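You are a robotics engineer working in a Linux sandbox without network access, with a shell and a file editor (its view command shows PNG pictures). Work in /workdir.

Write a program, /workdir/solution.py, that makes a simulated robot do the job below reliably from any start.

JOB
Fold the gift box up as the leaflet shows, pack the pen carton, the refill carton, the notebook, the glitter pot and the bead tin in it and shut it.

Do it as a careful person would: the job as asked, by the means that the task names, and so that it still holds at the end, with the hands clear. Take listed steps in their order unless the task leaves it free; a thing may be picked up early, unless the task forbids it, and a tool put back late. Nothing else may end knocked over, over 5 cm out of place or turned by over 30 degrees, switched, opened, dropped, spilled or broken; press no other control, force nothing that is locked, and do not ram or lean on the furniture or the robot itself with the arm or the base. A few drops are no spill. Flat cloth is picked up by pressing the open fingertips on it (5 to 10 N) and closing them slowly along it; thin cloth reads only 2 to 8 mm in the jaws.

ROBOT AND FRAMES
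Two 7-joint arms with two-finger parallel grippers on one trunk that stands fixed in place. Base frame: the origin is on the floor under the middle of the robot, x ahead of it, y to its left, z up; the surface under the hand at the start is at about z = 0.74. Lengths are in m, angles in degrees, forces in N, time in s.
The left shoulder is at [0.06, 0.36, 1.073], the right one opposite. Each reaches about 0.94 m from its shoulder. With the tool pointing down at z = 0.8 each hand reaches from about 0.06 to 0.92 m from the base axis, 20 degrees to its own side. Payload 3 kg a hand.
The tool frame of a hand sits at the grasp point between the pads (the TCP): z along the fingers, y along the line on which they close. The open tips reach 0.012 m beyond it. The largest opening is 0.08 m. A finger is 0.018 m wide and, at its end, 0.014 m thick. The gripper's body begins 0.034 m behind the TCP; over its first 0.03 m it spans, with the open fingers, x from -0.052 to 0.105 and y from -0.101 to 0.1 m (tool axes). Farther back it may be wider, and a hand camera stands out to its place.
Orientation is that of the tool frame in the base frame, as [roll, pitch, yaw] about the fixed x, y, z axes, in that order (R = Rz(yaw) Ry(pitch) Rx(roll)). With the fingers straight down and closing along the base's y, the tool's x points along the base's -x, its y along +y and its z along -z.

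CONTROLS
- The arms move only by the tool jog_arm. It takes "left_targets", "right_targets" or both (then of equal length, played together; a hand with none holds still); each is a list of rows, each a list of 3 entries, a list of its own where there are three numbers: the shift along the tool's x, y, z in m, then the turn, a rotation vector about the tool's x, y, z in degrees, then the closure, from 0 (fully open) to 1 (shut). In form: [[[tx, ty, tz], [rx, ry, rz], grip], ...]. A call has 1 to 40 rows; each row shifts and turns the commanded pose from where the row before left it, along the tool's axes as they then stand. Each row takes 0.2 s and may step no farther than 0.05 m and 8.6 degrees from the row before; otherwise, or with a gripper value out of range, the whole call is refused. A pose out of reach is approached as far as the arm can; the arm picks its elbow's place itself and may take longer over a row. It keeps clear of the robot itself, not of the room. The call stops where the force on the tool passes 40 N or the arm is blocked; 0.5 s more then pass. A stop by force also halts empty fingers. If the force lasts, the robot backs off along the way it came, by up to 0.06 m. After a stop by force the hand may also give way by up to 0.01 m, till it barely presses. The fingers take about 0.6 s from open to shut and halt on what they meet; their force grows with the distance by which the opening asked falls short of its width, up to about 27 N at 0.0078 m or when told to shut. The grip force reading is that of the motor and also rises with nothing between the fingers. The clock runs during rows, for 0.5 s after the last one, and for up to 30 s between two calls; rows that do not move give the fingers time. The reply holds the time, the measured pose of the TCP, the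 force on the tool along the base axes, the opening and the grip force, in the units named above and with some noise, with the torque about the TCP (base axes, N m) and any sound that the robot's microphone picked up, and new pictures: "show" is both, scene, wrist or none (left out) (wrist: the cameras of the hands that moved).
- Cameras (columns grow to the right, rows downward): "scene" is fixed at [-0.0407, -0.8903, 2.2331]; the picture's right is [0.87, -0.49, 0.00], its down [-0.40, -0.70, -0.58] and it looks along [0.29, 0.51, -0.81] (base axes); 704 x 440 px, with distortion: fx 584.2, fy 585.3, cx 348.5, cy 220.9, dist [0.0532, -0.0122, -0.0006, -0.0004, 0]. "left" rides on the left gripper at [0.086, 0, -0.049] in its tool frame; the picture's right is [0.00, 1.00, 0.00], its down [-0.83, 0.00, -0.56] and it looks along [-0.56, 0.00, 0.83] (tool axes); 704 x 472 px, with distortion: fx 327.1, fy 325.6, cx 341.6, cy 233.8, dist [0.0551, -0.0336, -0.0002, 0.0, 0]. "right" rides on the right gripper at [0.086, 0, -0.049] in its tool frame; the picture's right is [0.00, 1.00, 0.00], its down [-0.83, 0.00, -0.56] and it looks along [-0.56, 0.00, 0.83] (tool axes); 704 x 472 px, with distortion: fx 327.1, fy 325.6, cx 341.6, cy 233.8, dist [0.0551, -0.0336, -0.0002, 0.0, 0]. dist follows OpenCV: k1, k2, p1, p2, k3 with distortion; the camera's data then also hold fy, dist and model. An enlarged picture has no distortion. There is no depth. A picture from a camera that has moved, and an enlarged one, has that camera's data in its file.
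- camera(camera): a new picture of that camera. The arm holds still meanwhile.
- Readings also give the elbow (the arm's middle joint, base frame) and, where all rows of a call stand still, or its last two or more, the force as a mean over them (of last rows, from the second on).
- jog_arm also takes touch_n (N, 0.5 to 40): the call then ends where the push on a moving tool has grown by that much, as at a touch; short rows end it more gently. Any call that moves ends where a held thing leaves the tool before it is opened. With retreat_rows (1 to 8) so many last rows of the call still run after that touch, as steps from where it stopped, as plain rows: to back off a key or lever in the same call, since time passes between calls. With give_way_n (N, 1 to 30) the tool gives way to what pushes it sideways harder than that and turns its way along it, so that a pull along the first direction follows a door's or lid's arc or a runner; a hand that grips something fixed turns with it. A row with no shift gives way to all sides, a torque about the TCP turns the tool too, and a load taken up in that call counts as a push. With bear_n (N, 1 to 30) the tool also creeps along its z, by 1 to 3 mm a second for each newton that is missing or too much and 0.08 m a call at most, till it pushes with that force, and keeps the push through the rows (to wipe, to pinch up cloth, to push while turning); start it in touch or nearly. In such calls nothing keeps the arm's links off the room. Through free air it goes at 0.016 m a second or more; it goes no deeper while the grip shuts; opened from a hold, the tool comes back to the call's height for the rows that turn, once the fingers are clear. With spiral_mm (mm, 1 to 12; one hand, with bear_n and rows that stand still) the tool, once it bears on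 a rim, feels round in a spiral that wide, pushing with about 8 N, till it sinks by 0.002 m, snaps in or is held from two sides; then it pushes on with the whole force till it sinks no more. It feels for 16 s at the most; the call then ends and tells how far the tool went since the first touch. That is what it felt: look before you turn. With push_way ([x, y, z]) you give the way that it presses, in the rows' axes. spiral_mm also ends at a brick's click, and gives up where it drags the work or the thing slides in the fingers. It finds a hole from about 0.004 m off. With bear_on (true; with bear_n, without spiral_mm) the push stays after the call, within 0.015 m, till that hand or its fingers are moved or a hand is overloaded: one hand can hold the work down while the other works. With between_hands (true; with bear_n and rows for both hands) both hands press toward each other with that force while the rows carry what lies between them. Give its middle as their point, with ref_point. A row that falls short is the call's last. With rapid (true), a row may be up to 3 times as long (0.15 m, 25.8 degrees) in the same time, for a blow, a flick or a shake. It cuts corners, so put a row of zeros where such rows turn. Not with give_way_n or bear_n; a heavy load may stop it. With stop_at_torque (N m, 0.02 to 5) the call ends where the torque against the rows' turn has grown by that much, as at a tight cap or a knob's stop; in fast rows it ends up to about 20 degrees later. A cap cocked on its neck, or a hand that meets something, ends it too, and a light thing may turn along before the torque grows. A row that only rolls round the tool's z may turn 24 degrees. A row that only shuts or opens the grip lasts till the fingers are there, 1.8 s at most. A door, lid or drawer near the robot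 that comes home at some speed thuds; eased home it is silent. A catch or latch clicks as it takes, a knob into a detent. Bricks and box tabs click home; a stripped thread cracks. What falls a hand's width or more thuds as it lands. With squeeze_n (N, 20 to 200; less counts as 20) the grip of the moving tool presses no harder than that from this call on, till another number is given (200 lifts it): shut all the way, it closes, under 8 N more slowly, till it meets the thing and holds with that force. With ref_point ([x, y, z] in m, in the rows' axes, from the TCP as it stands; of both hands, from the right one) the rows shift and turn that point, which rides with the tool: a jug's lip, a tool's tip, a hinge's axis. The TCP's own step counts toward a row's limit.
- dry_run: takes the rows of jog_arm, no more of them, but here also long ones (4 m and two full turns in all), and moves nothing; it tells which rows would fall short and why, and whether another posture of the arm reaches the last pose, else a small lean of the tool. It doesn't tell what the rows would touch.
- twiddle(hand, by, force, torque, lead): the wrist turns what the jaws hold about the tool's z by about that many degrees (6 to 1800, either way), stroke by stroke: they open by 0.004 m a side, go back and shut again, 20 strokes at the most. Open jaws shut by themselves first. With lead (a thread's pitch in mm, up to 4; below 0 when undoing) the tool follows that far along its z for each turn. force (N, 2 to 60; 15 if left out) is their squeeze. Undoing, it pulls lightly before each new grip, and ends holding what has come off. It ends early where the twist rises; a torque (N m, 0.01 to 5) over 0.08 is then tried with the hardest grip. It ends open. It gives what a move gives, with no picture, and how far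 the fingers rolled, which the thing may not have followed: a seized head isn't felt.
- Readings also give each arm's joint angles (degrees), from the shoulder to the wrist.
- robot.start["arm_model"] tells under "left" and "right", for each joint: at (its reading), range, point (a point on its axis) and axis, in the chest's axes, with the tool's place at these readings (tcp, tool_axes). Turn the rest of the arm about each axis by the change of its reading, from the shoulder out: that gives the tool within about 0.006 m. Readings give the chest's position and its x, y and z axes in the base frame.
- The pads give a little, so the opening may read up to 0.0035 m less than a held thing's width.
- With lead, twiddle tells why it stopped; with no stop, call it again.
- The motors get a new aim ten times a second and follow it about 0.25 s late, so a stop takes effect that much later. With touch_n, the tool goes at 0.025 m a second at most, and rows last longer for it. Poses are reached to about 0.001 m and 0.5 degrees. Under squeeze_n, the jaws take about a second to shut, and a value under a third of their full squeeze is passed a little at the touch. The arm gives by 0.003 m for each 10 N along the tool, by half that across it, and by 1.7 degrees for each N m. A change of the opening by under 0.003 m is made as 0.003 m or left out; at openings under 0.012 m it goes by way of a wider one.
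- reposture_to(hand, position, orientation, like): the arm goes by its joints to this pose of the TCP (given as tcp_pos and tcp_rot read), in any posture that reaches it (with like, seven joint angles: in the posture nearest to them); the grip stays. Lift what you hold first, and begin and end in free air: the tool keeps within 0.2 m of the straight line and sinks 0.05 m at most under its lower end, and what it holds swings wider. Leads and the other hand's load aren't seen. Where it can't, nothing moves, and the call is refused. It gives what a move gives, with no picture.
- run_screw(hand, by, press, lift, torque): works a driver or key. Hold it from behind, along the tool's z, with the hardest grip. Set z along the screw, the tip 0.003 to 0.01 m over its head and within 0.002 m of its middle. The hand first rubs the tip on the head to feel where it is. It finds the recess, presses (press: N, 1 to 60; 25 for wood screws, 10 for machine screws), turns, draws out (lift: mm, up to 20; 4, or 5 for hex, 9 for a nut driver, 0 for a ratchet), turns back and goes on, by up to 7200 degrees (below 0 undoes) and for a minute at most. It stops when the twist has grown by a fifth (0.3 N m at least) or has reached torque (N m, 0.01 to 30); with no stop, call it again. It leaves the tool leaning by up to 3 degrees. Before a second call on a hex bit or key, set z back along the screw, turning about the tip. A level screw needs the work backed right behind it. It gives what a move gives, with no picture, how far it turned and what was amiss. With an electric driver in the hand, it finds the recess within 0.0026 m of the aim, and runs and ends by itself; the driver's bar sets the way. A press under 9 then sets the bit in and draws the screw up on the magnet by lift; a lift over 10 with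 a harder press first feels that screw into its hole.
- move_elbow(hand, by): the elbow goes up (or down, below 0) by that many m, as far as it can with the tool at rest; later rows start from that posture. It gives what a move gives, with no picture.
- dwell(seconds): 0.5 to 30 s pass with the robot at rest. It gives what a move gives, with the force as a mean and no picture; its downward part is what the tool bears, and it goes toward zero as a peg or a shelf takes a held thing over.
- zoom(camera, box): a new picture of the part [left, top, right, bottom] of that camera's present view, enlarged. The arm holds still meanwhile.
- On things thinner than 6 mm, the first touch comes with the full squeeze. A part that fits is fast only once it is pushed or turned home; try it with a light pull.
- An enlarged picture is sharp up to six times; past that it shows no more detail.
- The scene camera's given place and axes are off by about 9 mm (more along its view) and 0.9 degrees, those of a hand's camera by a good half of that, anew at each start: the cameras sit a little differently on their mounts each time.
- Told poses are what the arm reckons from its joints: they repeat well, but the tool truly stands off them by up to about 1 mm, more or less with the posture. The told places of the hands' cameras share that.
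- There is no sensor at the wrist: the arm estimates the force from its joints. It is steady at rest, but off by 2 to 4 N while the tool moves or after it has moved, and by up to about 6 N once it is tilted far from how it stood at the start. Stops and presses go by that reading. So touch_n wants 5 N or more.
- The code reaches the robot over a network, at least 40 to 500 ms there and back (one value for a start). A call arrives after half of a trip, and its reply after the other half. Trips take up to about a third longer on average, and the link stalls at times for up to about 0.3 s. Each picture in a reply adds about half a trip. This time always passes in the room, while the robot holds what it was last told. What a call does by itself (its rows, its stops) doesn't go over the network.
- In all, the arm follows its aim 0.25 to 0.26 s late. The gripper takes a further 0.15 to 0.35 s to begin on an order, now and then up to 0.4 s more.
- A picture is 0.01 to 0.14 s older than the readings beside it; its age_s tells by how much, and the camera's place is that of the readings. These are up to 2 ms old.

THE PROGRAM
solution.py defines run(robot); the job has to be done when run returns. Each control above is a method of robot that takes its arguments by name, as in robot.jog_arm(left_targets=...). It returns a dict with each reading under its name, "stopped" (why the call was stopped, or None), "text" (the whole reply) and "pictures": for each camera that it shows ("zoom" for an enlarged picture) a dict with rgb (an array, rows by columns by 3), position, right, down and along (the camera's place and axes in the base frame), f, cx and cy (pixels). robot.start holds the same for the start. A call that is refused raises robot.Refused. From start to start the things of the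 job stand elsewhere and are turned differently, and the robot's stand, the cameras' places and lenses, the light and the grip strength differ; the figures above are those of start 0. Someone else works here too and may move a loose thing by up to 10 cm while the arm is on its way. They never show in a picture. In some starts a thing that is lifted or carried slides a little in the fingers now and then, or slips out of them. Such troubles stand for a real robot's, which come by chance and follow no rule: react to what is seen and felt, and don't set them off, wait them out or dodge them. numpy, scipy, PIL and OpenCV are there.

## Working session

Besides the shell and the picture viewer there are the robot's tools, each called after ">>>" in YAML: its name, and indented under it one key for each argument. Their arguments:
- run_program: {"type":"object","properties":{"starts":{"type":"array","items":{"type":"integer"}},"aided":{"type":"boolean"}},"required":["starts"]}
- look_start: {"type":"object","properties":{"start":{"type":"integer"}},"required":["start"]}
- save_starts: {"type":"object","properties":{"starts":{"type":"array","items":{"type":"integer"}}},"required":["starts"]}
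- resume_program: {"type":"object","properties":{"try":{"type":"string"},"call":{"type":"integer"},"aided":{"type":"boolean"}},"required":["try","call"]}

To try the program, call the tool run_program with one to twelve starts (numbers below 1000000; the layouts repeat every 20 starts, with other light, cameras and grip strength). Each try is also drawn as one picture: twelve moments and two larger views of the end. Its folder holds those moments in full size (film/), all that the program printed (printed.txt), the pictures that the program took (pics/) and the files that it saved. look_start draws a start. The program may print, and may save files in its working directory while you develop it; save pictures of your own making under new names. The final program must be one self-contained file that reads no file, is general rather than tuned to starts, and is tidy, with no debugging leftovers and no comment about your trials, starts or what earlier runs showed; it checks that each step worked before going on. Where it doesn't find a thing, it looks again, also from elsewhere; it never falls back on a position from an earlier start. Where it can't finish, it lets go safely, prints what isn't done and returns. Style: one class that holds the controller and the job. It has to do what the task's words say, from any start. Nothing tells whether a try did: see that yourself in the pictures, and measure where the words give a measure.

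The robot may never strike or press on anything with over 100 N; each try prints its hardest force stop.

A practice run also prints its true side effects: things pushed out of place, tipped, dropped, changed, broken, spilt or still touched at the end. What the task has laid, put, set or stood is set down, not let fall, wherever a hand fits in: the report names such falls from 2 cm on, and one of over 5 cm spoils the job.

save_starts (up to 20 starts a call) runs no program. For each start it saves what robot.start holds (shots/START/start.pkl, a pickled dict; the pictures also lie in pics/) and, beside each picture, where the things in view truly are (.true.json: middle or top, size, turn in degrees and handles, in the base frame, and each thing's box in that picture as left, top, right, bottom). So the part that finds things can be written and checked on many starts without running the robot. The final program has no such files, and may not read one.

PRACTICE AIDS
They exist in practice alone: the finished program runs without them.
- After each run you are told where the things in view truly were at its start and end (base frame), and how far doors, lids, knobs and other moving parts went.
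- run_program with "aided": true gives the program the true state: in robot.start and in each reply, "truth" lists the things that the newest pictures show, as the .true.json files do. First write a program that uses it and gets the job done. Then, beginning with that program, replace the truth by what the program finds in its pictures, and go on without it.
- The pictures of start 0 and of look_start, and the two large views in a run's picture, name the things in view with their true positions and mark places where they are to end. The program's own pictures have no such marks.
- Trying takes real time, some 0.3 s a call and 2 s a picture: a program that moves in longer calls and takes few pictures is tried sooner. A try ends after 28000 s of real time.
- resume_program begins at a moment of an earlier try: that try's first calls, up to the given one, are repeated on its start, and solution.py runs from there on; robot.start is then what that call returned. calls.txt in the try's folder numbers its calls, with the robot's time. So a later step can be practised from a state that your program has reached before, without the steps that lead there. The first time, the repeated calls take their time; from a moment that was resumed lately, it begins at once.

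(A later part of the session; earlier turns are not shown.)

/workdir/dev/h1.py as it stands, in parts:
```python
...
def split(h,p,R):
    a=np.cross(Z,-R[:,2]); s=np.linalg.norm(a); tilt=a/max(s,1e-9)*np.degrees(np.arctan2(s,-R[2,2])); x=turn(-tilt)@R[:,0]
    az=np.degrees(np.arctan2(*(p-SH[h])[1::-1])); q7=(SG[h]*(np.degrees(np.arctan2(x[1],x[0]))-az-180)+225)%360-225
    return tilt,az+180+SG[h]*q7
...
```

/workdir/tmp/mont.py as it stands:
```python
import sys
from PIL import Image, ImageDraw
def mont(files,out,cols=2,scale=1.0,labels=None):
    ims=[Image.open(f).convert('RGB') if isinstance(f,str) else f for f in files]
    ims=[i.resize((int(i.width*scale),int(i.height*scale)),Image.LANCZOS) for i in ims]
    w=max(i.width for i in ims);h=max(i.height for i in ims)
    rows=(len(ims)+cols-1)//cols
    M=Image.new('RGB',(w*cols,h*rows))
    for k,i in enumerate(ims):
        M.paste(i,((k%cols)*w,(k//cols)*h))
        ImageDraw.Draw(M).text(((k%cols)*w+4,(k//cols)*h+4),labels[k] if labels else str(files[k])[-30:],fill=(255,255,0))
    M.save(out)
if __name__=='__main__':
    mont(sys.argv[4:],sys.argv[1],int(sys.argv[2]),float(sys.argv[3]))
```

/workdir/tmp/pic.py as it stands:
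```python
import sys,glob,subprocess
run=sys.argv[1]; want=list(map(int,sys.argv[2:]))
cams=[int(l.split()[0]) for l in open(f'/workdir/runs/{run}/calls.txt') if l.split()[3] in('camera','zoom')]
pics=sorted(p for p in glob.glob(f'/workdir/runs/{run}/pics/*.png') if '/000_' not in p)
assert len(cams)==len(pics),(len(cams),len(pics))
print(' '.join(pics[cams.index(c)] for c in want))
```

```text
truly, at the start (base frame, m): gift box middle [0.533, -0.17, 0.741], turned 174.0 degrees; pen carton middle [0.501, 0.206, 0.768], turned 99.0 degrees; gift box inside top [0.533, -0.171, 0.743], turned 174.0 degrees; refill carton middle [0.559, 0.207, 0.766], turned 102.0 degrees; notebook middle [0.657, 0.188, 0.766], turned 105.0 degrees; glitter pot middle [0.615, 0.274, 0.767], turned 101.0 degrees; bead tin middle [0.689, 0.289, 0.767], turned 101.0 degrees; order board middle [0.604, 0.226, 0.749], turned 101.0 degrees; gift box left side middle [0.648, -0.181, 0.741], turned to 0.0 degrees (shut 90.0, open 0.0); gift box front wall middle [0.545, -0.049, 0.741], turned to -0.0 degrees (shut 90.0, open 0.0); gift box wall top middle [0.547, -0.022, 0.741], turned to -0.0 degrees (shut 90.0, open 0.0); gift box left front ear middle [0.66, -0.059, 0.741], turned to -0.0 degrees (shut 90.0, open 0.0); gift box back wall middle [0.521, -0.29, 0.741], turned to -0.0 degrees (shut 90.0, open 0.0); gift box right side middle [0.418, -0.158, 0.741], turned to 0.0 degrees (shut 90.0, open 0.0); gift box inner wall middle [0.55, 0.005, 0.741], turned to 0.0 degrees (shut 90.0, open 0.0); gift box left back ear middle [0.636, -0.301, 0.741], turned to 0.0 degrees (shut 90.0, open 0.0)
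truly, at the end (base frame, m): gift box middle [0.523, -0.089, 0.741], turned 178.0 degrees; pen carton middle [0.459, -0.089, 0.753], turned 87.0 degrees; gift box inside top [0.523, -0.091, 0.743], turned 178.0 degrees; refill carton middle [0.576, 0.248, 0.766], turned 102.0 degrees; notebook middle [0.658, 0.188, 0.766], turned 105.0 degrees; glitter pot middle [0.613, 0.265, 0.767], turned 99.0 degrees; bead tin middle [0.689, 0.289, 0.767], turned 101.0 degrees; order board middle [0.604, 0.226, 0.749], turned 101.0 degrees; gift box lid flap middle [0.512, -0.348, 0.917], turned to 67.5 degrees (shut 90.0, open 0.0); gift box wall top middle [0.527, 0.004, 0.79], turned to 88.2 degrees (shut 90.0, open 0.0); gift box lid middle [0.515, -0.29, 0.834], turned to 7.4 degrees (shut 90.0, open 0.0); gift box front wall middle [0.527, 0.007, 0.766], turned to 89.4 degrees (shut 90.0, open 0.0); gift box left front ear middle [0.59, 0.001, 0.766], turned to 89.6 degrees (shut 90.0, open 0.0); gift box right lid wing middle [0.428, -0.275, 0.85], turned to 89.3 degrees (shut 90.0, open 0.0); gift box left lid wing middle [0.602, -0.282, 0.85], turned to 91.0 degrees (shut 90.0, open 0.0); gift box inner wall middle [0.527, 0.0, 0.766], turned to 91.0 degrees (shut 90.0, open 0.0)
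truly, parts that move: gift box left side turns from 90 (shut) to 0 (open) degrees: 0 at the start, 0 to 145.6 on the way, 89.2 at the end; gift box front wall turns from 90 (shut) to 0 (open) degrees: -0 at the start, -0 to 89.5 on the way, 89.4 at the end; gift box wall top turns from 90 (shut) to 0 (open) degrees: -0 at the start, -0 to 89.9 on the way, 88.2 at the end; gift box left front ear turns from 90 (shut) to 0 (open) degrees: -0 at the start, -26.2 to 152.9 on the way, 89.6 at the end; gift box back wall turns from 90 (shut) to 0 (open) degrees: -0 at the start, -0.2 to 37.4 on the way, 37 at the end; gift box right side turns from 90 (shut) to 0 (open) degrees: 0 at the start, 0 to 145.3 on the way, 89.3 at the end; gift box inner wall turns from 90 (shut) to 0 (open) degrees: 0 at the start, 0 to 103.5 on the way, 91 at the end; gift box left back ear turns from 90 (shut) to 0 (open) degrees: 0 at the start, -26.1 to 153.9 on the way, 89.5 at the end
Could not pack the refill carton: the refill carton does not get to its place.
Could not pack the refill carton: the refill carton does not get to its place.
Could not pack the refill carton: the refill carton does not get to its place.
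Could not pack the refill carton: the refill carton does not get to its place.
Not done: pack the refill carton, pack the notebook, pack the glitter pot, pack the bead tin, check the order, shut the lid.

start 164: the program ran to its end; ended at 850 s after 503 calls; force stops 0; side effects: none; picture: runs/122_start164/film.png
truly, at the start (base frame, m): gift box middle [0.477, -0.219, 0.741], turned -160.0 degrees; pen carton middle [0.563, 0.202, 0.768], turned -63.0 degrees; gift box inside top [0.477, -0.22, 0.743], turned -160.0 degrees; refill carton middle [0.509, 0.184, 0.766], turned -61.0 degrees; notebook middle [0.409, 0.172, 0.766], turned -57.0 degrees; glitter pot middle [0.476, 0.103, 0.767], turned -61.0 degrees; bead tin middle [0.41, 0.066, 0.767], turned -61.0 degrees; gift box left side middle [0.585, -0.179, 0.741], turned to 0.0 degrees (shut 90.0, open 0.0); gift box left back ear middle [0.627, -0.292, 0.741], turned to 0.0 degrees (shut 90.0, open 0.0); gift box back wall middle [0.519, -0.332, 0.741], turned to -0.0 degrees (shut 90.0, open 0.0); gift box front wall middle [0.435, -0.106, 0.741], turned to -0.0 degrees (shut 90.0, open 0.0); gift box left front ear middle [0.543, -0.064, 0.741], turned to -0.0 degrees (shut 90.0, open 0.0); gift box wall top middle [0.425, -0.08, 0.741], turned to -0.0 degrees (shut 90.0, open 0.0); gift box right side middle [0.368, -0.259, 0.741], turned to 0.0 degrees (shut 90.0, open 0.0); gift box inner wall middle [0.416, -0.055, 0.741], turned to 0.0 degrees (shut 90.0, open 0.0); order board middle [0.471, 0.152, 0.749], turned -61.0 degrees
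truly, at the end (base frame, m): gift box middle [0.465, -0.112, 0.741], turned -179.0 degrees; gift box wall top middle [0.464, -0.019, 0.79], turned to 86.8 degrees (shut 90.0, open 0.0); gift box front wall middle [0.464, -0.016, 0.766], turned to 89.4 degrees (shut 90.0, open 0.0); order board middle [0.474, 0.157, 0.749], turned -61.0 degrees; gift box inner wall middle [0.464, -0.023, 0.766], turned to 92.3 degrees (shut 90.0, open 0.0); gift box lid flap middle [0.464, -0.027, 0.77], turned to 87.0 degrees (shut 90.0, open 0.0); gift box lid middle [0.465, -0.12, 0.79], turned to 92.5 degrees (shut 90.0, open 0.0); gift box left lid wing middle [0.552, -0.115, 0.771], turned to 90.0 degrees (shut 90.0, open 0.0); gift box right lid wing middle [0.378, -0.118, 0.771], turned to 89.3 degrees (shut 90.0, open 0.0); gift box left side middle [0.557, -0.111, 0.766], turned to 89.2 degrees (shut 90.0, open 0.0); gift box right side middle [0.374, -0.114, 0.766], turned to 89.4 degrees (shut 90.0, open 0.0); gift box back wall middle [0.467, -0.21, 0.766], turned to 87.4 degrees (shut 90.0, open 0.0); gift box right back ear middle [0.402, -0.207, 0.766], turned to 89.4 degrees (shut 90.0, open 0.0); gift box leaflet middle [0.813, -0.055, 0.873], turned -103.0 degrees
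truly, parts that move: gift box left side turns from 90 (shut) to 0 (open) degrees: 0 at the start, 0 to 146.2 on the way, 89.2 at the end; gift box left back ear turns from 90 (shut) to 0 (open) degrees: 0 at the start, -27.9 to 154.8 on the way, 89.4 at the end; gift box back wall turns from 90 (shut) to 0 (open) degrees: -0 at the start, -0.2 to 90.5 on the way, 87.4 at the end; gift box front wall turns from 90 (shut) to 0 (open) degrees: -0 at the start, -0 to 89.9 on the way, 89.4 at the end; gift box left front ear turns from 90 (shut) to 0 (open) degrees: -0 at the start, -27.9 to 153.6 on the way, 89.6 at the end; gift box wall top turns from 90 (shut) to 0 (open) degrees: -0 at the start, -0 to 88.3 on the way, 86.8 at the end; gift box right side turns from 90 (shut) to 0 (open) degrees: 0 at the start, 0 to 145.2 on the way, 89.4 at the end; gift box inner wall turns from 90 (shut) to 0 (open) degrees: 0 at the start, 0 to 110.3 on the way, 92.3 at the end
The box is folded, packed and shut.

start 165: the program ran to its end; ended at 924 s after 506 calls; force stops 0; side effects: none; picture: runs/122_start165/film.png
truly, at the start (base frame, m): gift box middle [0.57, -0.15, 0.741], turned 166.0 degrees; pen carton middle [0.478, 0.253, 0.768], turned 127.0 degrees; gift box inside top [0.569, -0.152, 0.743], turned 166.0 degrees; refill carton middle [0.528, 0.281, 0.766], turned 130.0 degrees; notebook middle [0.624, 0.311, 0.766], turned 134.0 degrees; glitter pot middle [0.546, 0.367, 0.767], turned 130.0 degrees; bead tin middle [0.604, 0.415, 0.767], turned 130.0 degrees; order board middle [0.559, 0.32, 0.749], turned 130.0 degrees; gift box right side middle [0.457, -0.122, 0.741], turned to 0.0 degrees (shut 90.0, open 0.0); gift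 box front wall middle [0.599, -0.033, 0.741], turned to -0.0 degrees (shut 90.0, open 0.0); gift box right front ear middle [0.487, -0.003, 0.741], turned to -0.0 degrees (shut 90.0, open 0.0); gift box back wall middle [0.541, -0.267, 0.741], turned to -0.0 degrees (shut 90.0, open 0.0); gift box wall top middle [0.605, -0.006, 0.741], turned to -0.0 degrees (shut 90.0, open 0.0); gift box right back ear middle [0.429, -0.239, 0.741], turned to 0.0 degrees (shut 90.0, open 0.0); gift box left side middle [0.682, -0.178, 0.741], turned to 0.0 degrees (shut 90.0, open 0.0); gift box inner wall middle [0.612, 0.02, 0.741], turned to 0.0 degrees (shut 90.0, open 0.0)
truly, at the end (base frame, m): gift box middle [0.518, -0.091, 0.741], turned 174.0 degrees; gift box wall top middle [0.528, 0.002, 0.79], turned to 87.5 degrees (shut 90.0, open 0.0); gift box front wall middle [0.528, 0.005, 0.766], turned to 89.4 degrees (shut 90.0, open 0.0); gift box inner wall middle [0.528, -0.002, 0.766], turned to 91.7 degrees (shut 90.0, open 0.0); gift box lid flap middle [0.527, -0.007, 0.77], turned to 87.0 degrees (shut 90.0, open 0.0); gift box lid middle [0.517, -0.098, 0.79], turned to 92.6 degrees (shut 90.0, open 0.0); gift box left lid wing middle [0.605, -0.105, 0.771], turned to 88.5 degrees (shut 90.0, open 0.0); gift box right lid wing middle [0.431, -0.086, 0.771], turned to 91.0 degrees (shut 90.0, open 0.0); gift box left side middle [0.609, -0.101, 0.766], turned to 89.2 degrees (shut 90.0, open 0.0); gift box right side middle [0.427, -0.081, 0.766], turned to 89.2 degrees (shut 90.0, open 0.0); order board middle [0.559, 0.32, 0.749], turned 130.0 degrees; gift box back wall middle [0.508, -0.188, 0.766], turned to 87.4 degrees (shut 90.0, open 0.0); gift box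 leaflet middle [0.844, -0.092, 0.873], turned -81.0 degrees
truly, parts that move: gift box right side turns from 90 (shut) to 0 (open) degrees: 0 at the start, 0 to 144.4 on the way, 89.2 at the end; gift box front wall turns from 90 (shut) to 0 (open) degrees: -0 at the start, -0 to 89.6 on the way, 89.4 at the end; gift box right front ear turns from 90 (shut) to 0 (open) degrees: -0 at the start, -22.8 to 152.1 on the way, 89.6 at the end; gift box back wall turns from 90 (shut) to 0 (open) degrees: -0 at the start, -0.2 to 90.5 on the way, 87.4 at the end; gift box wall top turns from 90 (shut) to 0 (open) degrees: -0 at the start, -0 to 88.5 on the way, 87.5 at the end; gift box right back ear turns from 90 (shut) to 0 (open) degrees: 0 at the start, -22.8 to 152.7 on the way, 89.4 at the end; gift box left side turns from 90 (shut) to 0 (open) degrees: 0 at the start, 0 to 145.9 on the way, 89.2 at the end; gift box inner wall turns from 90 (shut) to 0 (open) degrees: 0 at the start, 0 to 106.3 on the way, 91.7 at the end
The box is folded, packed and shut.

start 166: the program ran to its end; ended at 943 s after 495 calls; force stops 0; side effects: none; picture: runs/122_start166/film.png
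truly, at the start (base frame, m): gift box middle [0.492, -0.172, 0.741], turned -164.0 degrees; pen carton middle [0.641, 0.163, 0.768], turned -160.0 degrees; gift box inside top [0.493, -0.174, 0.743], turned -164.0 degrees; refill carton middle [0.628, 0.22, 0.766], turned -157.0 degrees; notebook middle [0.628, 0.32, 0.766], turned -154.0 degrees; glitter pot middle [0.552, 0.262, 0.767], turned -158.0 degrees; bead tin middle [0.523, 0.331, 0.767], turned -158.0 degrees; gift box front wall middle [0.459, -0.056, 0.741], turned to -0.0 degrees (shut 90.0, open 0.0); gift box wall top middle [0.451, -0.03, 0.741], turned to -0.0 degrees (shut 90.0, open 0.0); gift box inner wall middle [0.444, -0.004, 0.741], turned to 0.0 degrees (shut 90.0, open 0.0); gift box left front ear middle [0.57, -0.022, 0.741], turned to -0.0 degrees (shut 90.0, open 0.0); gift box right front ear middle [0.347, -0.086, 0.741], turned to -0.0 degrees (shut 90.0, open 0.0); gift box left side middle [0.603, -0.14, 0.741], turned to 0.0 degrees (shut 90.0, open 0.0); gift box right side middle [0.381, -0.204, 0.741], turned to 0.0 degrees (shut 90.0, open 0.0); order board middle [0.601, 0.26, 0.749], turned -158.0 degrees; gift box back wall middle [0.526, -0.288, 0.741], turned to -0.0 degrees (shut 90.0, open 0.0)
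truly, at the end (base frame, m): gift box middle [0.489, -0.104, 0.741], turned 178.0 degrees; gift box wall top middle [0.492, -0.01, 0.79], turned to 88.5 degrees (shut 90.0, open 0.0); gift box front wall middle [0.492, -0.007, 0.766], turned to 89.4 degrees (shut 90.0, open 0.0); gift box inner wall middle [0.492, -0.014, 0.766], turned to 90.7 degrees (shut 90.0, open 0.0); gift box lid flap middle [0.491, -0.019, 0.77], turned to 86.9 degrees (shut 90.0, open 0.0); gift box lid middle [0.489, -0.111, 0.789], turned to 92.6 degrees (shut 90.0, open 0.0); order board middle [0.601, 0.26, 0.749], turned -158.0 degrees; gift box right lid wing middle [0.402, -0.105, 0.771], turned to 89.7 degrees (shut 90.0, open 0.0); gift box left lid wing middle [0.576, -0.11, 0.771], turned to 89.9 degrees (shut 90.0, open 0.0); gift box right side middle [0.397, -0.101, 0.766], turned to 89.2 degrees (shut 90.0, open 0.0); gift box left side middle [0.581, -0.106, 0.766], turned to 89.2 degrees (shut 90.0, open 0.0); gift box back wall middle [0.486, -0.201, 0.766], turned to 87.4 degrees (shut 90.0, open 0.0); gift box leaflet middle [0.902, -0.041, 0.873], turned -92.0 degrees
truly, parts that move: gift box front wall turns from 90 (shut) to 0 (open) degrees: -0 at the start, -0 to 89.5 on the way, 89.4 at the end; gift box wall top turns from 90 (shut) to 0 (open) degrees: -0 at the start, -0 to 90.2 on the way, 88.5 at the end; gift box inner wall turns from 90 (shut) to 0 (open) degrees: 0 at the start, 0 to 93.4 on the way, 90.7 at the end; gift box left front ear turns from 90 (shut) to 0 (open) degrees: -0 at the start, -27.9 to 154 on the way, 89.6 at the end; gift box right front ear turns from 90 (shut) to 0 (open) degrees: -0 at the start, -26.6 to 153.9 on the way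, 89.6 at the end; gift box left side turns from 90 (shut) to 0 (open) degrees: 0 at the start, 0 to 146.6 on the way, 89.2 at the end; gift box right side turns from 90 (shut) to 0 (open) degrees: 0 at the start, 0 to 145.8 on the way, 89.2 at the end; gift box back wall turns from 90 (shut) to 0 (open) degrees: -0 at the start, -0.2 to 90.5 on the way, 87.4 at the end
Could not pack the refill carton: the refill carton does not get to its place.
The box is folded, packed and shut.

start 168: the program ran to its end; ended at 877 s after 436 calls; force stops 0; side effects: none; picture: runs/122_start168/film.png
truly, at the start (base frame, m): gift box middle [0.529, -0.111, 0.741], turned 164.0 degrees; pen carton middle [0.477, 0.421, 0.768], turned -24.0 degrees; gift box inside top [0.529, -0.113, 0.743], turned 164.0 degrees; refill carton middle [0.446, 0.372, 0.766], turned -22.0 degrees; notebook middle [0.376, 0.3, 0.766], turned -18.0 degrees; glitter pot middle [0.472, 0.288, 0.767], turned -22.0 degrees; bead tin middle [0.443, 0.219, 0.767], turned -22.0 degrees; gift box right side middle [0.418, -0.078, 0.741], turned to 0.0 degrees (shut 90.0, open 0.0); order board middle [0.437, 0.324, 0.749], turned -22.0 degrees; gift box right front ear middle [0.453, 0.039, 0.741], turned to -0.0 degrees (shut 90.0, open 0.0); gift box right back ear middle [0.384, -0.194, 0.741], turned to 0.0 degrees (shut 90.0, open 0.0); gift box front wall middle [0.563, 0.005, 0.741], turned to -0.0 degrees (shut 90.0, open 0.0); gift box wall top middle [0.571, 0.031, 0.741], turned to -0.0 degrees (shut 90.0, open 0.0); gift box back wall middle [0.495, -0.227, 0.741], turned to -0.0 degrees (shut 90.0, open 0.0); gift box inner wall middle [0.579, 0.057, 0.741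], turned to 0.0 degrees (shut 90.0, open 0.0); gift box left side middle [0.64, -0.144, 0.741], turned to 0.0 degrees (shut 90.0, open 0.0)
truly, at the end (base frame, m): gift box middle [0.493, -0.076, 0.741], turned 180.0 degrees; gift box wall top middle [0.494, 0.017, 0.79], turned to 88.9 degrees (shut 90.0, open 0.0); gift box front wall middle [0.494, 0.02, 0.766], turned to 89.4 degrees (shut 90.0, open 0.0); gift box inner wall middle [0.494, 0.013, 0.766], turned to 90.3 degrees (shut 90.0, open 0.0); gift box lid flap middle [0.494, 0.009, 0.77], turned to 86.9 degrees (shut 90.0, open 0.0); gift box lid middle [0.493, -0.084, 0.789], turned to 92.7 degrees (shut 90.0, open 0.0); gift box left lid wing middle [0.58, -0.081, 0.771], turned to 89.8 degrees (shut 90.0, open 0.0); gift box right lid wing middle [0.406, -0.08, 0.771], turned to 90.4 degrees (shut 90.0, open 0.0); gift box left side middle [0.585, -0.077, 0.766], turned to 89.2 degrees (shut 90.0, open 0.0); gift box right side middle [0.401, -0.076, 0.766], turned to 89.6 degrees (shut 90.0, open 0.0); order board middle [0.437, 0.324, 0.749], turned -22.0 degrees; gift box back wall middle [0.493, -0.174, 0.766], turned to 87.4 degrees (shut 90.0, open 0.0); gift box leaflet middle [0.829, -0.057, 0.873], turned -102.0 degrees
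truly, parts that move: gift box right side turns from 90 (shut) to 0 (open) degrees: 0 at the start, 0 to 145.5 on the way, 89.6 at the end; gift box right front ear turns from 90 (shut) to 0 (open) degrees: -0 at the start, -25.9 to 153.6 on the way, 89.6 at the end; gift box right back ear turns from 90 (shut) to 0 (open) degrees: 0 at the start, -25.9 to 154.7 on the way, 89.4 at the end; gift box front wall turns from 90 (shut) to 0 (open) degrees: -0 at the start, -0 to 89.8 on the way, 89.4 at the end; gift box wall top turns from 90 (shut) to 0 (open) degrees: -0 at the start, -0 to 90.2 on the way, 88.9 at the end; gift box back wall turns from 90 (shut) to 0 (open) degrees: -0 at the start, -0.2 to 90.5 on the way, 87.4 at the end; gift box inner wall turns from 90 (shut) to 0 (open) degrees: 0 at the start, 0 to 108 on the way, 90.3 at the end; gift box left side turns from 90 (shut) to 0 (open) degrees: 0 at the start, 0 to 146.6 on the way, 89.2 at the end
The box is folded, packed and shut.

start 152: the program ran to its end; ended at 718 s after 423 calls; force stops 0; side effects: none; picture: runs/122_start152/film.png
truly, at the start (base frame, m): gift box middle [0.646, -0.117, 0.741], turned 158.0 degrees; pen carton middle [0.649, 0.305, 0.768], turned 91.0 degrees; gift box inside top [0.645, -0.118, 0.743], turned 158.0 degrees; refill carton middle [0.706, 0.298, 0.766], turned 94.0 degrees; notebook middle [0.801, 0.265, 0.766], turned 97.0 degrees; glitter pot middle [0.771, 0.357, 0.767], turned 93.0 degrees; bead tin middle [0.846, 0.361, 0.767], turned 93.0 degrees; order board middle [0.754, 0.311, 0.749], turned 93.0 degrees; gift box right side middle [0.539, -0.073, 0.741], turned to 0.0 degrees (shut 90.0, open 0.0); gift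 box right back ear middle [0.493, -0.184, 0.741], turned to 0.0 degrees (shut 90.0, open 0.0); gift box right front ear middle [0.585, 0.04, 0.741], turned to -0.0 degrees (shut 90.0, open 0.0); gift box right lid wing middle [0.457, -0.298, 0.741], turned to 0.0 degrees (shut 90.0, open 0.0); gift box back wall middle [0.6, -0.228, 0.741], turned to -0.0 degrees (shut 90.0, open 0.0); gift box front wall middle [0.691, -0.005, 0.741], turned to -0.0 degrees (shut 90.0, open 0.0); gift box wall top middle [0.702, 0.02, 0.741], turned to -0.0 degrees (shut 90.0, open 0.0)
truly, at the end (base frame, m): gift box middle [0.575, -0.039, 0.741], turned 177.0 degrees; pen carton middle [0.51, -0.038, 0.753], turned 87.0 degrees; gift box inside top [0.575, -0.04, 0.743], turned 177.0 degrees; refill carton middle [0.64, 0.025, 0.784], turned 87.0 degrees; notebook middle [0.801, 0.265, 0.766], turned 97.0 degrees; glitter pot middle [0.771, 0.357, 0.767], turned 93.0 degrees; bead tin middle [0.846, 0.361, 0.767], turned 93.0 degrees; gift box lid flap middle [0.563, -0.299, 0.915], turned to 66.8 degrees (shut 90.0, open 0.0); gift box wall top middle [0.579, 0.055, 0.79], turned to 87.8 degrees (shut 90.0, open 0.0); gift box lid middle [0.566, -0.24, 0.834], turned to 6.7 degrees (shut 90.0, open 0.0); gift box inner wall middle [0.579, 0.051, 0.766], turned to 91.4 degrees (shut 90.0, open 0.0); gift box left lid wing middle [0.653, -0.233, 0.85], turned to 90.5 degrees (shut 90.0, open 0.0); gift box right lid wing middle [0.48, -0.225, 0.85], turned to 91.0 degrees (shut 90.0, open 0.0); gift box front wall middle [0.579, 0.058, 0.766], turned to 89.4 degrees (shut 90.0, open 0.0); gift box left side middle [0.666, -0.043, 0.766], turned to 89.3 degrees (shut 90.0,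 open 0.0); gift box right side middle [0.483, -0.035, 0.766], turned to 89.6 degrees (shut 90.0, open 0.0)
truly, parts that move: gift box right side turns from 90 (shut) to 0 (open) degrees: 0 at the start, 0 to 145.3 on the way, 89.6 at the end; gift box right back ear turns from 90 (shut) to 0 (open) degrees: 0 at the start, -25.2 to 154.2 on the way, 89 at the end; gift box right front ear turns from 90 (shut) to 0 (open) degrees: -0 at the start, -25.3 to 152.5 on the way, 89.6 at the end; gift box right lid wing turns from 90 (shut) to 0 (open) degrees: 0 at the start, 0 to 156 on the way, 91 at the end; gift box back wall turns from 90 (shut) to 0 (open) degrees: -0 at the start, -0.2 to 37.2 on the way, 37 at the end; gift box front wall turns from 90 (shut) to 0 (open) degrees: -0 at the start, -0 to 89.5 on the way, 89.4 at the end; gift box wall top turns from 90 (shut) to 0 (open) degrees: -0 at the start, -0 to 89 on the way, 87.8 at the end; gift box inner wall turns from 90 (shut) to 0 (open) degrees: 0 at the start, 0 to 105 on the way, 91.4 at the end
Could not pack the refill carton: stopped in row 12 (left hand): the held thing left the tool; the commanded pose is now the measured one.
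Could not pack the refill carton: the refill carton is not where it was seen.
Could not pack the refill carton: the refill carton is not where it was seen.
Could not pack the refill carton: the refill carton is not where it was seen.
Not done: pack the refill carton, pack the notebook, pack the glitter pot, pack the bead tin, check the order, shut the lid.

start 157: the program ran to its end; ended at 947 s after 482 calls; force stops 0; side effects: none; picture: runs/122_start157/film.png
truly, at the start (base frame, m): gift box middle [0.554, -0.162, 0.741], turned -163.0 degrees; pen carton middle [0.458, 0.183, 0.768], turned 160.0 degrees; gift box inside top [0.554, -0.163, 0.743], turned -163.0 degrees; refill carton middle [0.485, 0.234, 0.766], turned 163.0 degrees; notebook middle [0.55, 0.311, 0.766], turned 166.0 degrees; glitter pot middle [0.454, 0.316, 0.767], turned 162.0 degrees; bead tin middle [0.477, 0.387, 0.767], turned 162.0 degrees; gift box left side middle [0.664, -0.128, 0.741], turned to 0.0 degrees (shut 90.0, open 0.0); gift box left front ear middle [0.629, -0.011, 0.741], turned to -0.0 degrees (shut 90.0, open 0.0); gift box front wall middle [0.519, -0.046, 0.741], turned to -0.0 degrees (shut 90.0, open 0.0); gift box leaflet middle [0.862, -0.06, 0.873], turned -83.0 degrees; gift box wall top middle [0.511, -0.02, 0.741], turned to -0.0 degrees (shut 90.0, open 0.0); gift box left back ear middle [0.699, -0.243, 0.741], turned to 0.0 degrees (shut 90.0, open 0.0); gift box back wall middle [0.588, -0.277, 0.741], turned to -0.0 degrees (shut 90.0, open 0.0); gift box inner wall middle [0.503, 0.006, 0.741], turned to 0.0 degrees (shut 90.0, open 0.0); gift box right side middle [0.443, -0.195, 0.741], turned to 0.0 degrees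 (shut 90.0, open 0.0)
truly, at the end (base frame, m): gift box middle [0.518, -0.096, 0.741], turned 172.0 degrees; gift box wall top middle [0.53, -0.003, 0.79], turned to 88.1 degrees (shut 90.0, open 0.0); gift box front wall middle [0.531, 0.0, 0.766], turned to 89.4 degrees (shut 90.0, open 0.0); gift box lid flap middle [0.529, -0.012, 0.77], turned to 86.9 degrees (shut 90.0, open 0.0); gift box lid middle [0.517, -0.103, 0.789], turned to 92.6 degrees (shut 90.0, open 0.0); order board middle [0.491, 0.283, 0.749], turned 162.0 degrees; gift box right lid wing middle [0.431, -0.088, 0.771], turned to 89.9 degrees (shut 90.0, open 0.0); gift box left lid wing middle [0.604, -0.112, 0.771], turned to 88.9 degrees (shut 90.0, open 0.0); gift box right side middle [0.427, -0.084, 0.766], turned to 89.2 degrees (shut 90.0, open 0.0); gift box left side middle [0.609, -0.108, 0.766], turned to 89.2 degrees (shut 90.0, open 0.0); gift box back wall middle [0.505, -0.193, 0.766], turned to 87.4 degrees (shut 90.0, open 0.0); gift box leaflet middle [0.862, -0.06, 0.873], turned -83.0 degrees
truly, parts that move: gift box left side turns from 90 (shut) to 0 (open) degrees: 0 at the start, 0 to 145.8 on the way, 89.2 at the end; gift box left front ear turns from 90 (shut) to 0 (open) degrees: -0 at the start, -26.7 to 152.7 on the way, 89.6 at the end; gift box front wall turns from 90 (shut) to 0 (open) degrees: -0 at the start, -0 to 89.7 on the way, 89.4 at the end; gift box wall top turns from 90 (shut) to 0 (open) degrees: -0 at the start, -0 to 89.3 on the way, 88.1 at the end; gift box left back ear turns from 90 (shut) to 0 (open) degrees: 0 at the start, -26.7 to 153.6 on the way, 89.4 at the end; gift box back wall turns from 90 (shut) to 0 (open) degrees: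 -0 at the start, -0.2 to 90.5 on the way, 87.4 at the end; gift box inner wall turns from 90 (shut) to 0 (open) degrees: 0 at the start, 0 to 107 on the way, 91.1 at the end; gift box right side turns from 90 (shut) to 0 (open) degrees: 0 at the start, 0 to 145.8 on the way, 89.2 at the end
The box is folded, packed and shut.

start 187: the program ran to its end; ended at 779 s after 423 calls; force stops 0; side effects: none; picture: runs/122_start187/film.png
truly, at the start (base frame, m): gift box middle [0.591, -0.209, 0.741], turned 172.0 degrees; pen carton middle [0.46, 0.188, 0.768], turned 138.0 degrees; gift box inside top [0.591, -0.21, 0.743], turned 172.0 degrees; refill carton middle [0.504, 0.225, 0.766], turned 141.0 degrees; notebook middle [0.592, 0.272, 0.766], turned 144.0 degrees; glitter pot middle [0.505, 0.313, 0.767], turned 140.0 degrees; bead tin middle [0.553, 0.37, 0.767], turned 140.0 degrees; order board middle [0.527, 0.268, 0.749], turned 140.0 degrees; gift box leaflet middle [0.841, -0.127, 0.873], turned -96.0 degrees; gift box left side middle [0.705, -0.225, 0.741], turned to 0.0 degrees (shut 90.0, open 0.0); gift box front wall middle [0.608, -0.089, 0.741], turned to -0.0 degrees (shut 90.0, open 0.0); gift box wall top middle [0.611, -0.062, 0.741], turned to -0.0 degrees (shut 90.0, open 0.0); gift box left front ear middle [0.722, -0.104, 0.741], turned to -0.0 degrees (shut 90.0, open 0.0); gift box back wall middle [0.574, -0.328, 0.741], turned to -0.0 degrees (shut 90.0, open 0.0); gift box right side middle [0.476, -0.193, 0.741], turned to 0.0 degrees (shut 90.0, open 0.0); gift box inner wall middle [0.615, -0.035, 0.741], turned to 0.0 degrees (shut 90.0, open 0.0)
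truly, at the end (base frame, m): gift box middle [0.509, -0.121, 0.741], turned 174.0 degrees; gift box wall top middle [0.519, -0.028, 0.79], turned to 88.6 degrees (shut 90.0, open 0.0); gift box front wall middle [0.519, -0.025, 0.766], turned to 89.4 degrees (shut 90.0, open 0.0); gift box inner wall middle [0.518, -0.032, 0.766], turned to 90.6 degrees (shut 90.0, open 0.0); gift box lid flap middle [0.518, -0.036, 0.77], turned to 86.9 degrees (shut 90.0, open 0.0); gift box lid middle [0.508, -0.128, 0.789], turned to 92.6 degrees (shut 90.0, open 0.0); order board middle [0.527, 0.268, 0.749], turned 140.0 degrees; gift box left lid wing middle [0.595, -0.134, 0.771], turned to 89.1 degrees (shut 90.0, open 0.0); gift box right lid wing middle [0.421, -0.116, 0.771], turned to 88.1 degrees (shut 90.0, open 0.0); gift box left side middle [0.6, -0.131, 0.766], turned to 89.2 degrees (shut 90.0, open 0.0); gift box right side middle [0.418, -0.112, 0.766], turned to 89.2 degrees (shut 90.0, open 0.0); gift box back wall middle [0.499, -0.218, 0.766], turned to 87.3 degrees (shut 90.0, open 0.0); gift box leaflet middle [0.841, -0.127, 0.873], turned -96.0 degrees
truly, parts that move: gift box left side turns from 90 (shut) to 0 (open) degrees: 0 at the start, 0 to 146 on the way, 89.2 at the end; gift box front wall turns from 90 (shut) to 0 (open) degrees: -0 at the start, -0 to 89.6 on the way, 89.4 at the end; gift box wall top turns from 90 (shut) to 0 (open) degrees: -0 at the start, -0 to 89.5 on the way, 88.6 at the end; gift box left front ear turns from 90 (shut) to 0 (open) degrees: -0 at the start, -27.4 to 155.8 on the way, 89.6 at the end; gift box back wall turns from 90 (shut) to 0 (open) degrees: -0 at the start, -0.2 to 90.5 on the way, 87.3 at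 the end; gift box right side turns from 90 (shut) to 0 (open) degrees: 0 at the start, 0 to 144.8 on the way, 89.2 at the end; gift box inner wall turns from 90 (shut) to 0 (open) degrees: 0 at the start, 0 to 98.6 on the way, 90.6 at the end; gift box right front ear turns from 90 (shut) to 0 (open) degrees: -0 at the start, -24.1 to 153.9 on the way, 89.6 at the end
The box is folded, packed and shut.

start 189: the program ran to its end; ended at 801 s after 410 calls; force stops 0; side effects: none; picture: runs/122_start189/film.png
truly, at the start (base frame, m): gift box middle [0.523, -0.038, 0.741], turned -159.0 degrees; pen carton middle [0.573, 0.33, 0.768], turned -94.0 degrees; gift box inside top [0.524, -0.039, 0.743], turned -159.0 degrees; refill carton middle [0.517, 0.342, 0.766], turned -91.0 degrees; notebook middle [0.425, 0.383, 0.766], turned -88.0 degrees; glitter pot middle [0.447, 0.29, 0.767], turned -92.0 degrees; bead tin middle [0.372, 0.292, 0.767], turned -92.0 degrees; gift box front wall middle [0.479, 0.075, 0.741], turned to -0.0 degrees (shut 90.0, open 0.0); gift box wall top middle [0.469, 0.1, 0.741], turned to -0.0 degrees (shut 90.0, open 0.0); gift box inner wall middle [0.46, 0.125, 0.741], turned to 0.0 degrees (shut 90.0, open 0.0); gift box right front ear middle [0.371, 0.034, 0.741], turned to -0.0 degrees (shut 90.0, open 0.0); gift box right side middle [0.416, -0.08, 0.741], turned to 0.0 degrees (shut 90.0, open 0.0); gift box left front ear middle [0.586, 0.118, 0.741], turned to -0.0 degrees (shut 90.0, open 0.0); gift box left side middle [0.631, 0.004, 0.741], turned to 0.0 degrees (shut 90.0, open 0.0); order board middle [0.468, 0.334, 0.749], turned -92.0 degrees; gift box back wall middle [0.567,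 -0.15, 0.741], turned to -0.0 degrees (shut 90.0, open 0.0)
truly, at the end (base frame, m): gift box middle [0.508, -0.02, 0.741], turned 177.0 degrees; gift box wall top middle [0.513, 0.073, 0.79], turned to 82.0 degrees (shut 90.0, open 0.0); gift box front wall middle [0.513, 0.076, 0.766], turned to 89.4 degrees (shut 90.0, open 0.0); gift box inner wall middle [0.513, 0.069, 0.767], turned to 97.1 degrees (shut 90.0, open 0.0); gift box lid flap middle [0.513, 0.065, 0.77], turned to 87.1 degrees (shut 90.0, open 0.0); order board middle [0.468, 0.334, 0.749], turned -92.0 degrees; gift box lid middle [0.508, -0.027, 0.79], turned to 92.5 degrees (shut 90.0, open 0.0); gift box left lid wing middle [0.595, -0.028, 0.771], turned to 89.5 degrees (shut 90.0, open 0.0); gift box right lid wing middle [0.421, -0.02, 0.771], turned to 89.4 degrees (shut 90.0, open 0.0); gift box left side middle [0.6, -0.025, 0.766], turned to 89.2 degrees (shut 90.0, open 0.0); gift box right side middle [0.417, -0.016, 0.766], turned to 89.2 degrees (shut 90.0, open 0.0); gift box back wall middle [0.504, -0.118, 0.766], turned to 87.4 degrees (shut 90.0, open 0.0); gift box leaflet middle [0.832, 0.019, 0.873], turned -73.0 degrees
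truly, parts that move: gift box front wall turns from 90 (shut) to 0 (open) degrees: -0 at the start, -0 to 90 on the way, 89.4 at the end; gift box wall top turns from 90 (shut) to 0 (open) degrees: -0 at the start, -0 to 83.2 on the way, 82 at the end; gift box inner wall turns from 90 (shut) to 0 (open) degrees: 0 at the start, 0 to 111.9 on the way, 97.1 at the end; gift box right front ear turns from 90 (shut) to 0 (open) degrees: -0 at the start, -26 to 152.7 on the way, 89.6 at the end; gift box right side turns from 90 (shut) to 0 (open) degrees: 0 at the start, 0 to 145.5 on the way, 89.2 at the end; gift box left front ear turns from 90 (shut) to 0 (open) degrees: -0 at the start, -26.5 to 152.7 on the way, 89.6 at the end; gift box left side turns from 90 (shut) to 0 (open) degrees: 0 at the start, 0 to 145.7 on the way, 89.2 at the end; gift box back wall turns from 90 (shut) to 0 (open) degrees: -0 at the start, -0.2 to 90.5 on the way, 87.4 at the end
The box is folded, packed and shut.
```

```bash
cd /workdir; cmp solution.py tmp/final3.py && echo same; cat src/d_find.py | sed -n '/def find_item/,$p'; python3 - <<'E'
for st in (163,152,166):
    L=[l.split() for l in open(f'/workdir/runs/122_start{st}/calls.txt')]
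    d=[i for i,l in enumerate(L) if l[3]=='dwell']
    i0=d[9] if len(d)>9 else d[-1]
    print(st,i0,' '.join(l[0]+l[3][0] if l[3]!='jog_arm' else '.' for l in L[i0:i0+130]))
E
```

```text
same
    def find_item(self, name, view, middle, reach, floor):
        """Score (2 at best) and place of an item that lies at the height floor within reach of middle."""
        (length, width, height), hues, _ = ITEMS[name]
        corners = [along(a) * length / 2 for a in range(0, 360, 10)] if length == width else oblong(length, width)
        points, normals, _ = dots(corners, 2)

        def search(middle, reach, scale, yaws):
            eye = self.eye(view)[0] - vec(*middle[:2], floor)
            parallax = vec(*eye[:2], 0) * height / eye[2]

            def pattern(yaw):
                ways = self.edge_pattern(points, normals)(yaw)[1]
                foot = parallax @ spin(yaw)
                outer = points + 2.5 * normals + np.outer(normals @ foot > 0, foot)
                weights = np.zeros((3, len(points), 3))
                weights[0, :, :2], weights[1, :, 2], weights[2, :, 2] = ways, 1 / len(points), -1 / len(points)
                weights[2] *= hues is not None
                return np.vstack([points, points - 1.5 * normals, outer]), weights.reshape(-1, 3)

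            rgb, _, seen = self.plan_view(view, middle, reach + length / 2, floor + height, scale)
            hue, tint, light = cv2.split(cv2.cvtColor(rgb / self.white, cv2.COLOR_RGB2HSV))
            board = (hue > 205) * (hue < 240) * np.clip((190 - light) / 40, 0, 1)
            tint = np.clip((tint - 0.1 - 0.14 * board) / 0.12, 0, 1) * (tint * light > 14)
            colour = 0.5 - tint if hues is None else tint * (hue > hues[0]) * (hue < hues[1])
            ways = self.edge_ways(cv2.GaussianBlur(rgb, (0, 0), 0.8 / scale), seen)
            return self.match(np.dstack([ways, colour * seen]), pattern, middle, scale, yaws)

        place = search(middle, reach, 1.25, [0] if length == width else range(0, 180, 3))[1]
        return search(place, 12, 0.75, [0] if length == width else place[2] + np.arange(-3, 3.1, 0.5))
163 347 348d . . . . 353c 354c . 356c . 358c . . . . 363c 364c . . . . 369c . . . . 374c . 376c . . . . 381c . 383c . . . . 388c . . . . 393c . . . . 398c . . . . 403c . . . . 408c . . . . 413c 414c . 416c . . . . 421c . . . . 426c . . . . 431c . . . . 436c . . . . 441c . . . . 446c . . . . 451c 452c . 454c . . . . 459c . . . . 464c . . . . 469c . . . . 474c . . .
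152 322 323d . . . . 328c 329c . 331c . 333c . . . . 338c 339c . . . . 344c . . . . 349c . 351c . . . . . . 358c 359c . 361c . 363c . 365c . 367c . 369c . 371c . 373c . 375c . 377c . 379c . 381c 382c . 384c . 386c . 388c . 390c . 392c . 394c . 396c . 398c . 400c 401c . 403c . 405c . 407c . 409c . 411c . 413c . 415c . 417c . 419c . 421c . .
166 321 322d . . . . 327c 328c . 330c . 332c . . . . 337c 338c . . . . 343c . . . . 348c . 350c . 352c . . . . 357c . . . . 362c . . . . 367c . . . . 372c . . . . 377c . . . . 382c . . . . 387c 388c . 390c . . . . 395c . . . . 400c . . . . 405c 406c . . . . 411c . . . . 416c . 418c . . . . 423c 424c . . . . 429c . 431c . . . . 436c 437c . . . . 442c . 444c . . . . 449c 450c .
```

```bash
cd /workdir; python3 tmp/mont.py tmp/m.png 3 0.62 $(python3 tmp/pic.py 122_start163 381 383 408) $(python3 tmp/pic.py 122_start166 352 362 400) $(python3 tmp/pic.py 122_start152 351 358 363); grep -n "def plan_view" -A32 src/c_see.py; grep -n "def match" -A25 src/*.py | head -50
```

```text
55:    def plan_view(self, view, middle, reach, height, scale):
56-        """The picture as seen straight from above on a level plane; rows follow y, columns x."""
57-        steps = np.arange(-reach, reach + 0.1, scale)
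58-        x, y = np.meshgrid(middle[0] + steps, middle[1] + steps)
59-        points = np.stack([x, y, np.full_like(x, height)], -1)
60-        uv = self.pixels(view, points)
61-        return self.sample(view.rgb, uv), self.sample(view.pink, uv), self.in_sight(view, points)
62-
63-    @staticmethod
64-    def edge_ways(rgb, seen):
65-        """Direction of the edge at each pixel, as cosine and sine of twice its angle, faded out where it is weak."""
66-        image = np.log(rgb + 25)
67-        dx, dy = (cv2.Sobel(image, cv2.CV_32F, 1 - k, k) for k in (0, 1))
68-        strength = ((dx * dx + dy * dy).sum(2) + 0.12) / np.maximum(seen, 1e-6)
69-        return np.dstack([(dx * dx - dy * dy).sum(2), (2 * dx * dy).sum(2)]) / strength[..., None]
70-
71-    @staticmethod
72-    def match(maps, pattern, middle, scale, yaws):
73-        """The best place for a pattern on plan views. pattern(yaw) gives points and their weights in each map."""
74-        maps, best = maps.astype(np.float32), (-np.inf, None)
75-        for yaw in yaws:
76-            points, weights = pattern(yaw)
77-            cells = np.round(placed(points, (0, 0, yaw))[:, 1::-1] / scale).astype(int)
78-            size = abs(cells).max(0)
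79-            kernel = np.zeros((*(2 * size + 1), maps.shape[2]), np.float32)
80-            np.add.at(kernel, tuple((cells + size).T), weights)
81-            score = sum(cv2.filter2D(maps[..., k], -1, kernel[..., k], borderType=cv2.BORDER_CONSTANT)
82-                        for k in range(maps.shape[2]))
83-            _, top, _, cell = cv2.minMaxLoc(score)
84-            if top > best[0]:
85-                best = top, vec(*(middle[:2] + (vec(*cell) - (len(score) - 1) / 2) * scale), yaw)
86-        return best
87-
src/c_see.py:72:    def match(maps, pattern, middle, scale, yaws):
src/c_see.py-73-        """The best place for a pattern on plan views. pattern(yaw) gives points and their weights in each map."""
src/c_see.py-74-        maps, best = maps.astype(np.float32), (-np.inf, None)
src/c_see.py-75-        for yaw in yaws:
src/c_see.py-76-            points, weights = pattern(yaw)
src/c_see.py-77-            cells = np.round(placed(points, (0, 0, yaw))[:, 1::-1] / scale).astype(int)
src/c_see.py-78-            size = abs(cells).max(0)
src/c_see.py-79-            kernel = np.zeros((*(2 * size + 1), maps.shape[2]), np.float32)
src/c_see.py-80-            np.add.at(kernel, tuple((cells + size).T), weights)
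src/c_see.py-81-            score = sum(cv2.filter2D(maps[..., k], -1, kernel[..., k], borderType=cv2.BORDER_CONSTANT)
src/c_see.py-82-                        for k in range(maps.shape[2]))
src/c_see.py-83-            _, top, _, cell = cv2.minMaxLoc(score)
src/c_see.py-84-            if top > best[0]:
src/c_see.py-85-                best = top, vec(*(middle[:2] + (vec(*cell) - (len(score) - 1) / 2) * scale), yaw)
src/c_see.py-86-        return best
src/c_see.py-87-
src/c_see.py-88-    # ---------------------------------------------------------------- finding the box
src/c_see.py-89-
src/c_see.py-90-    def shape(self):
src/c_see.py-91-        """For each panel, the turn and shift that take it from the flat card to where it is now."""
src/c_see.py-92-        frames = {}
src/c_see.py-93-        for name, panel in PANELS.items():
src/c_see.py-94-            if panel.parent is None:
src/c_see.py-95-                frames[name] = placed(np.eye(3), (0, 0, self.box[2])).T, vec(*self.box[:2], HALF)
src/c_see.py-96-            else:
src/c_see.py-97-                (axes, origin), fold = frames[panel.parent], turn(panel.axis * self.angle[name])
```

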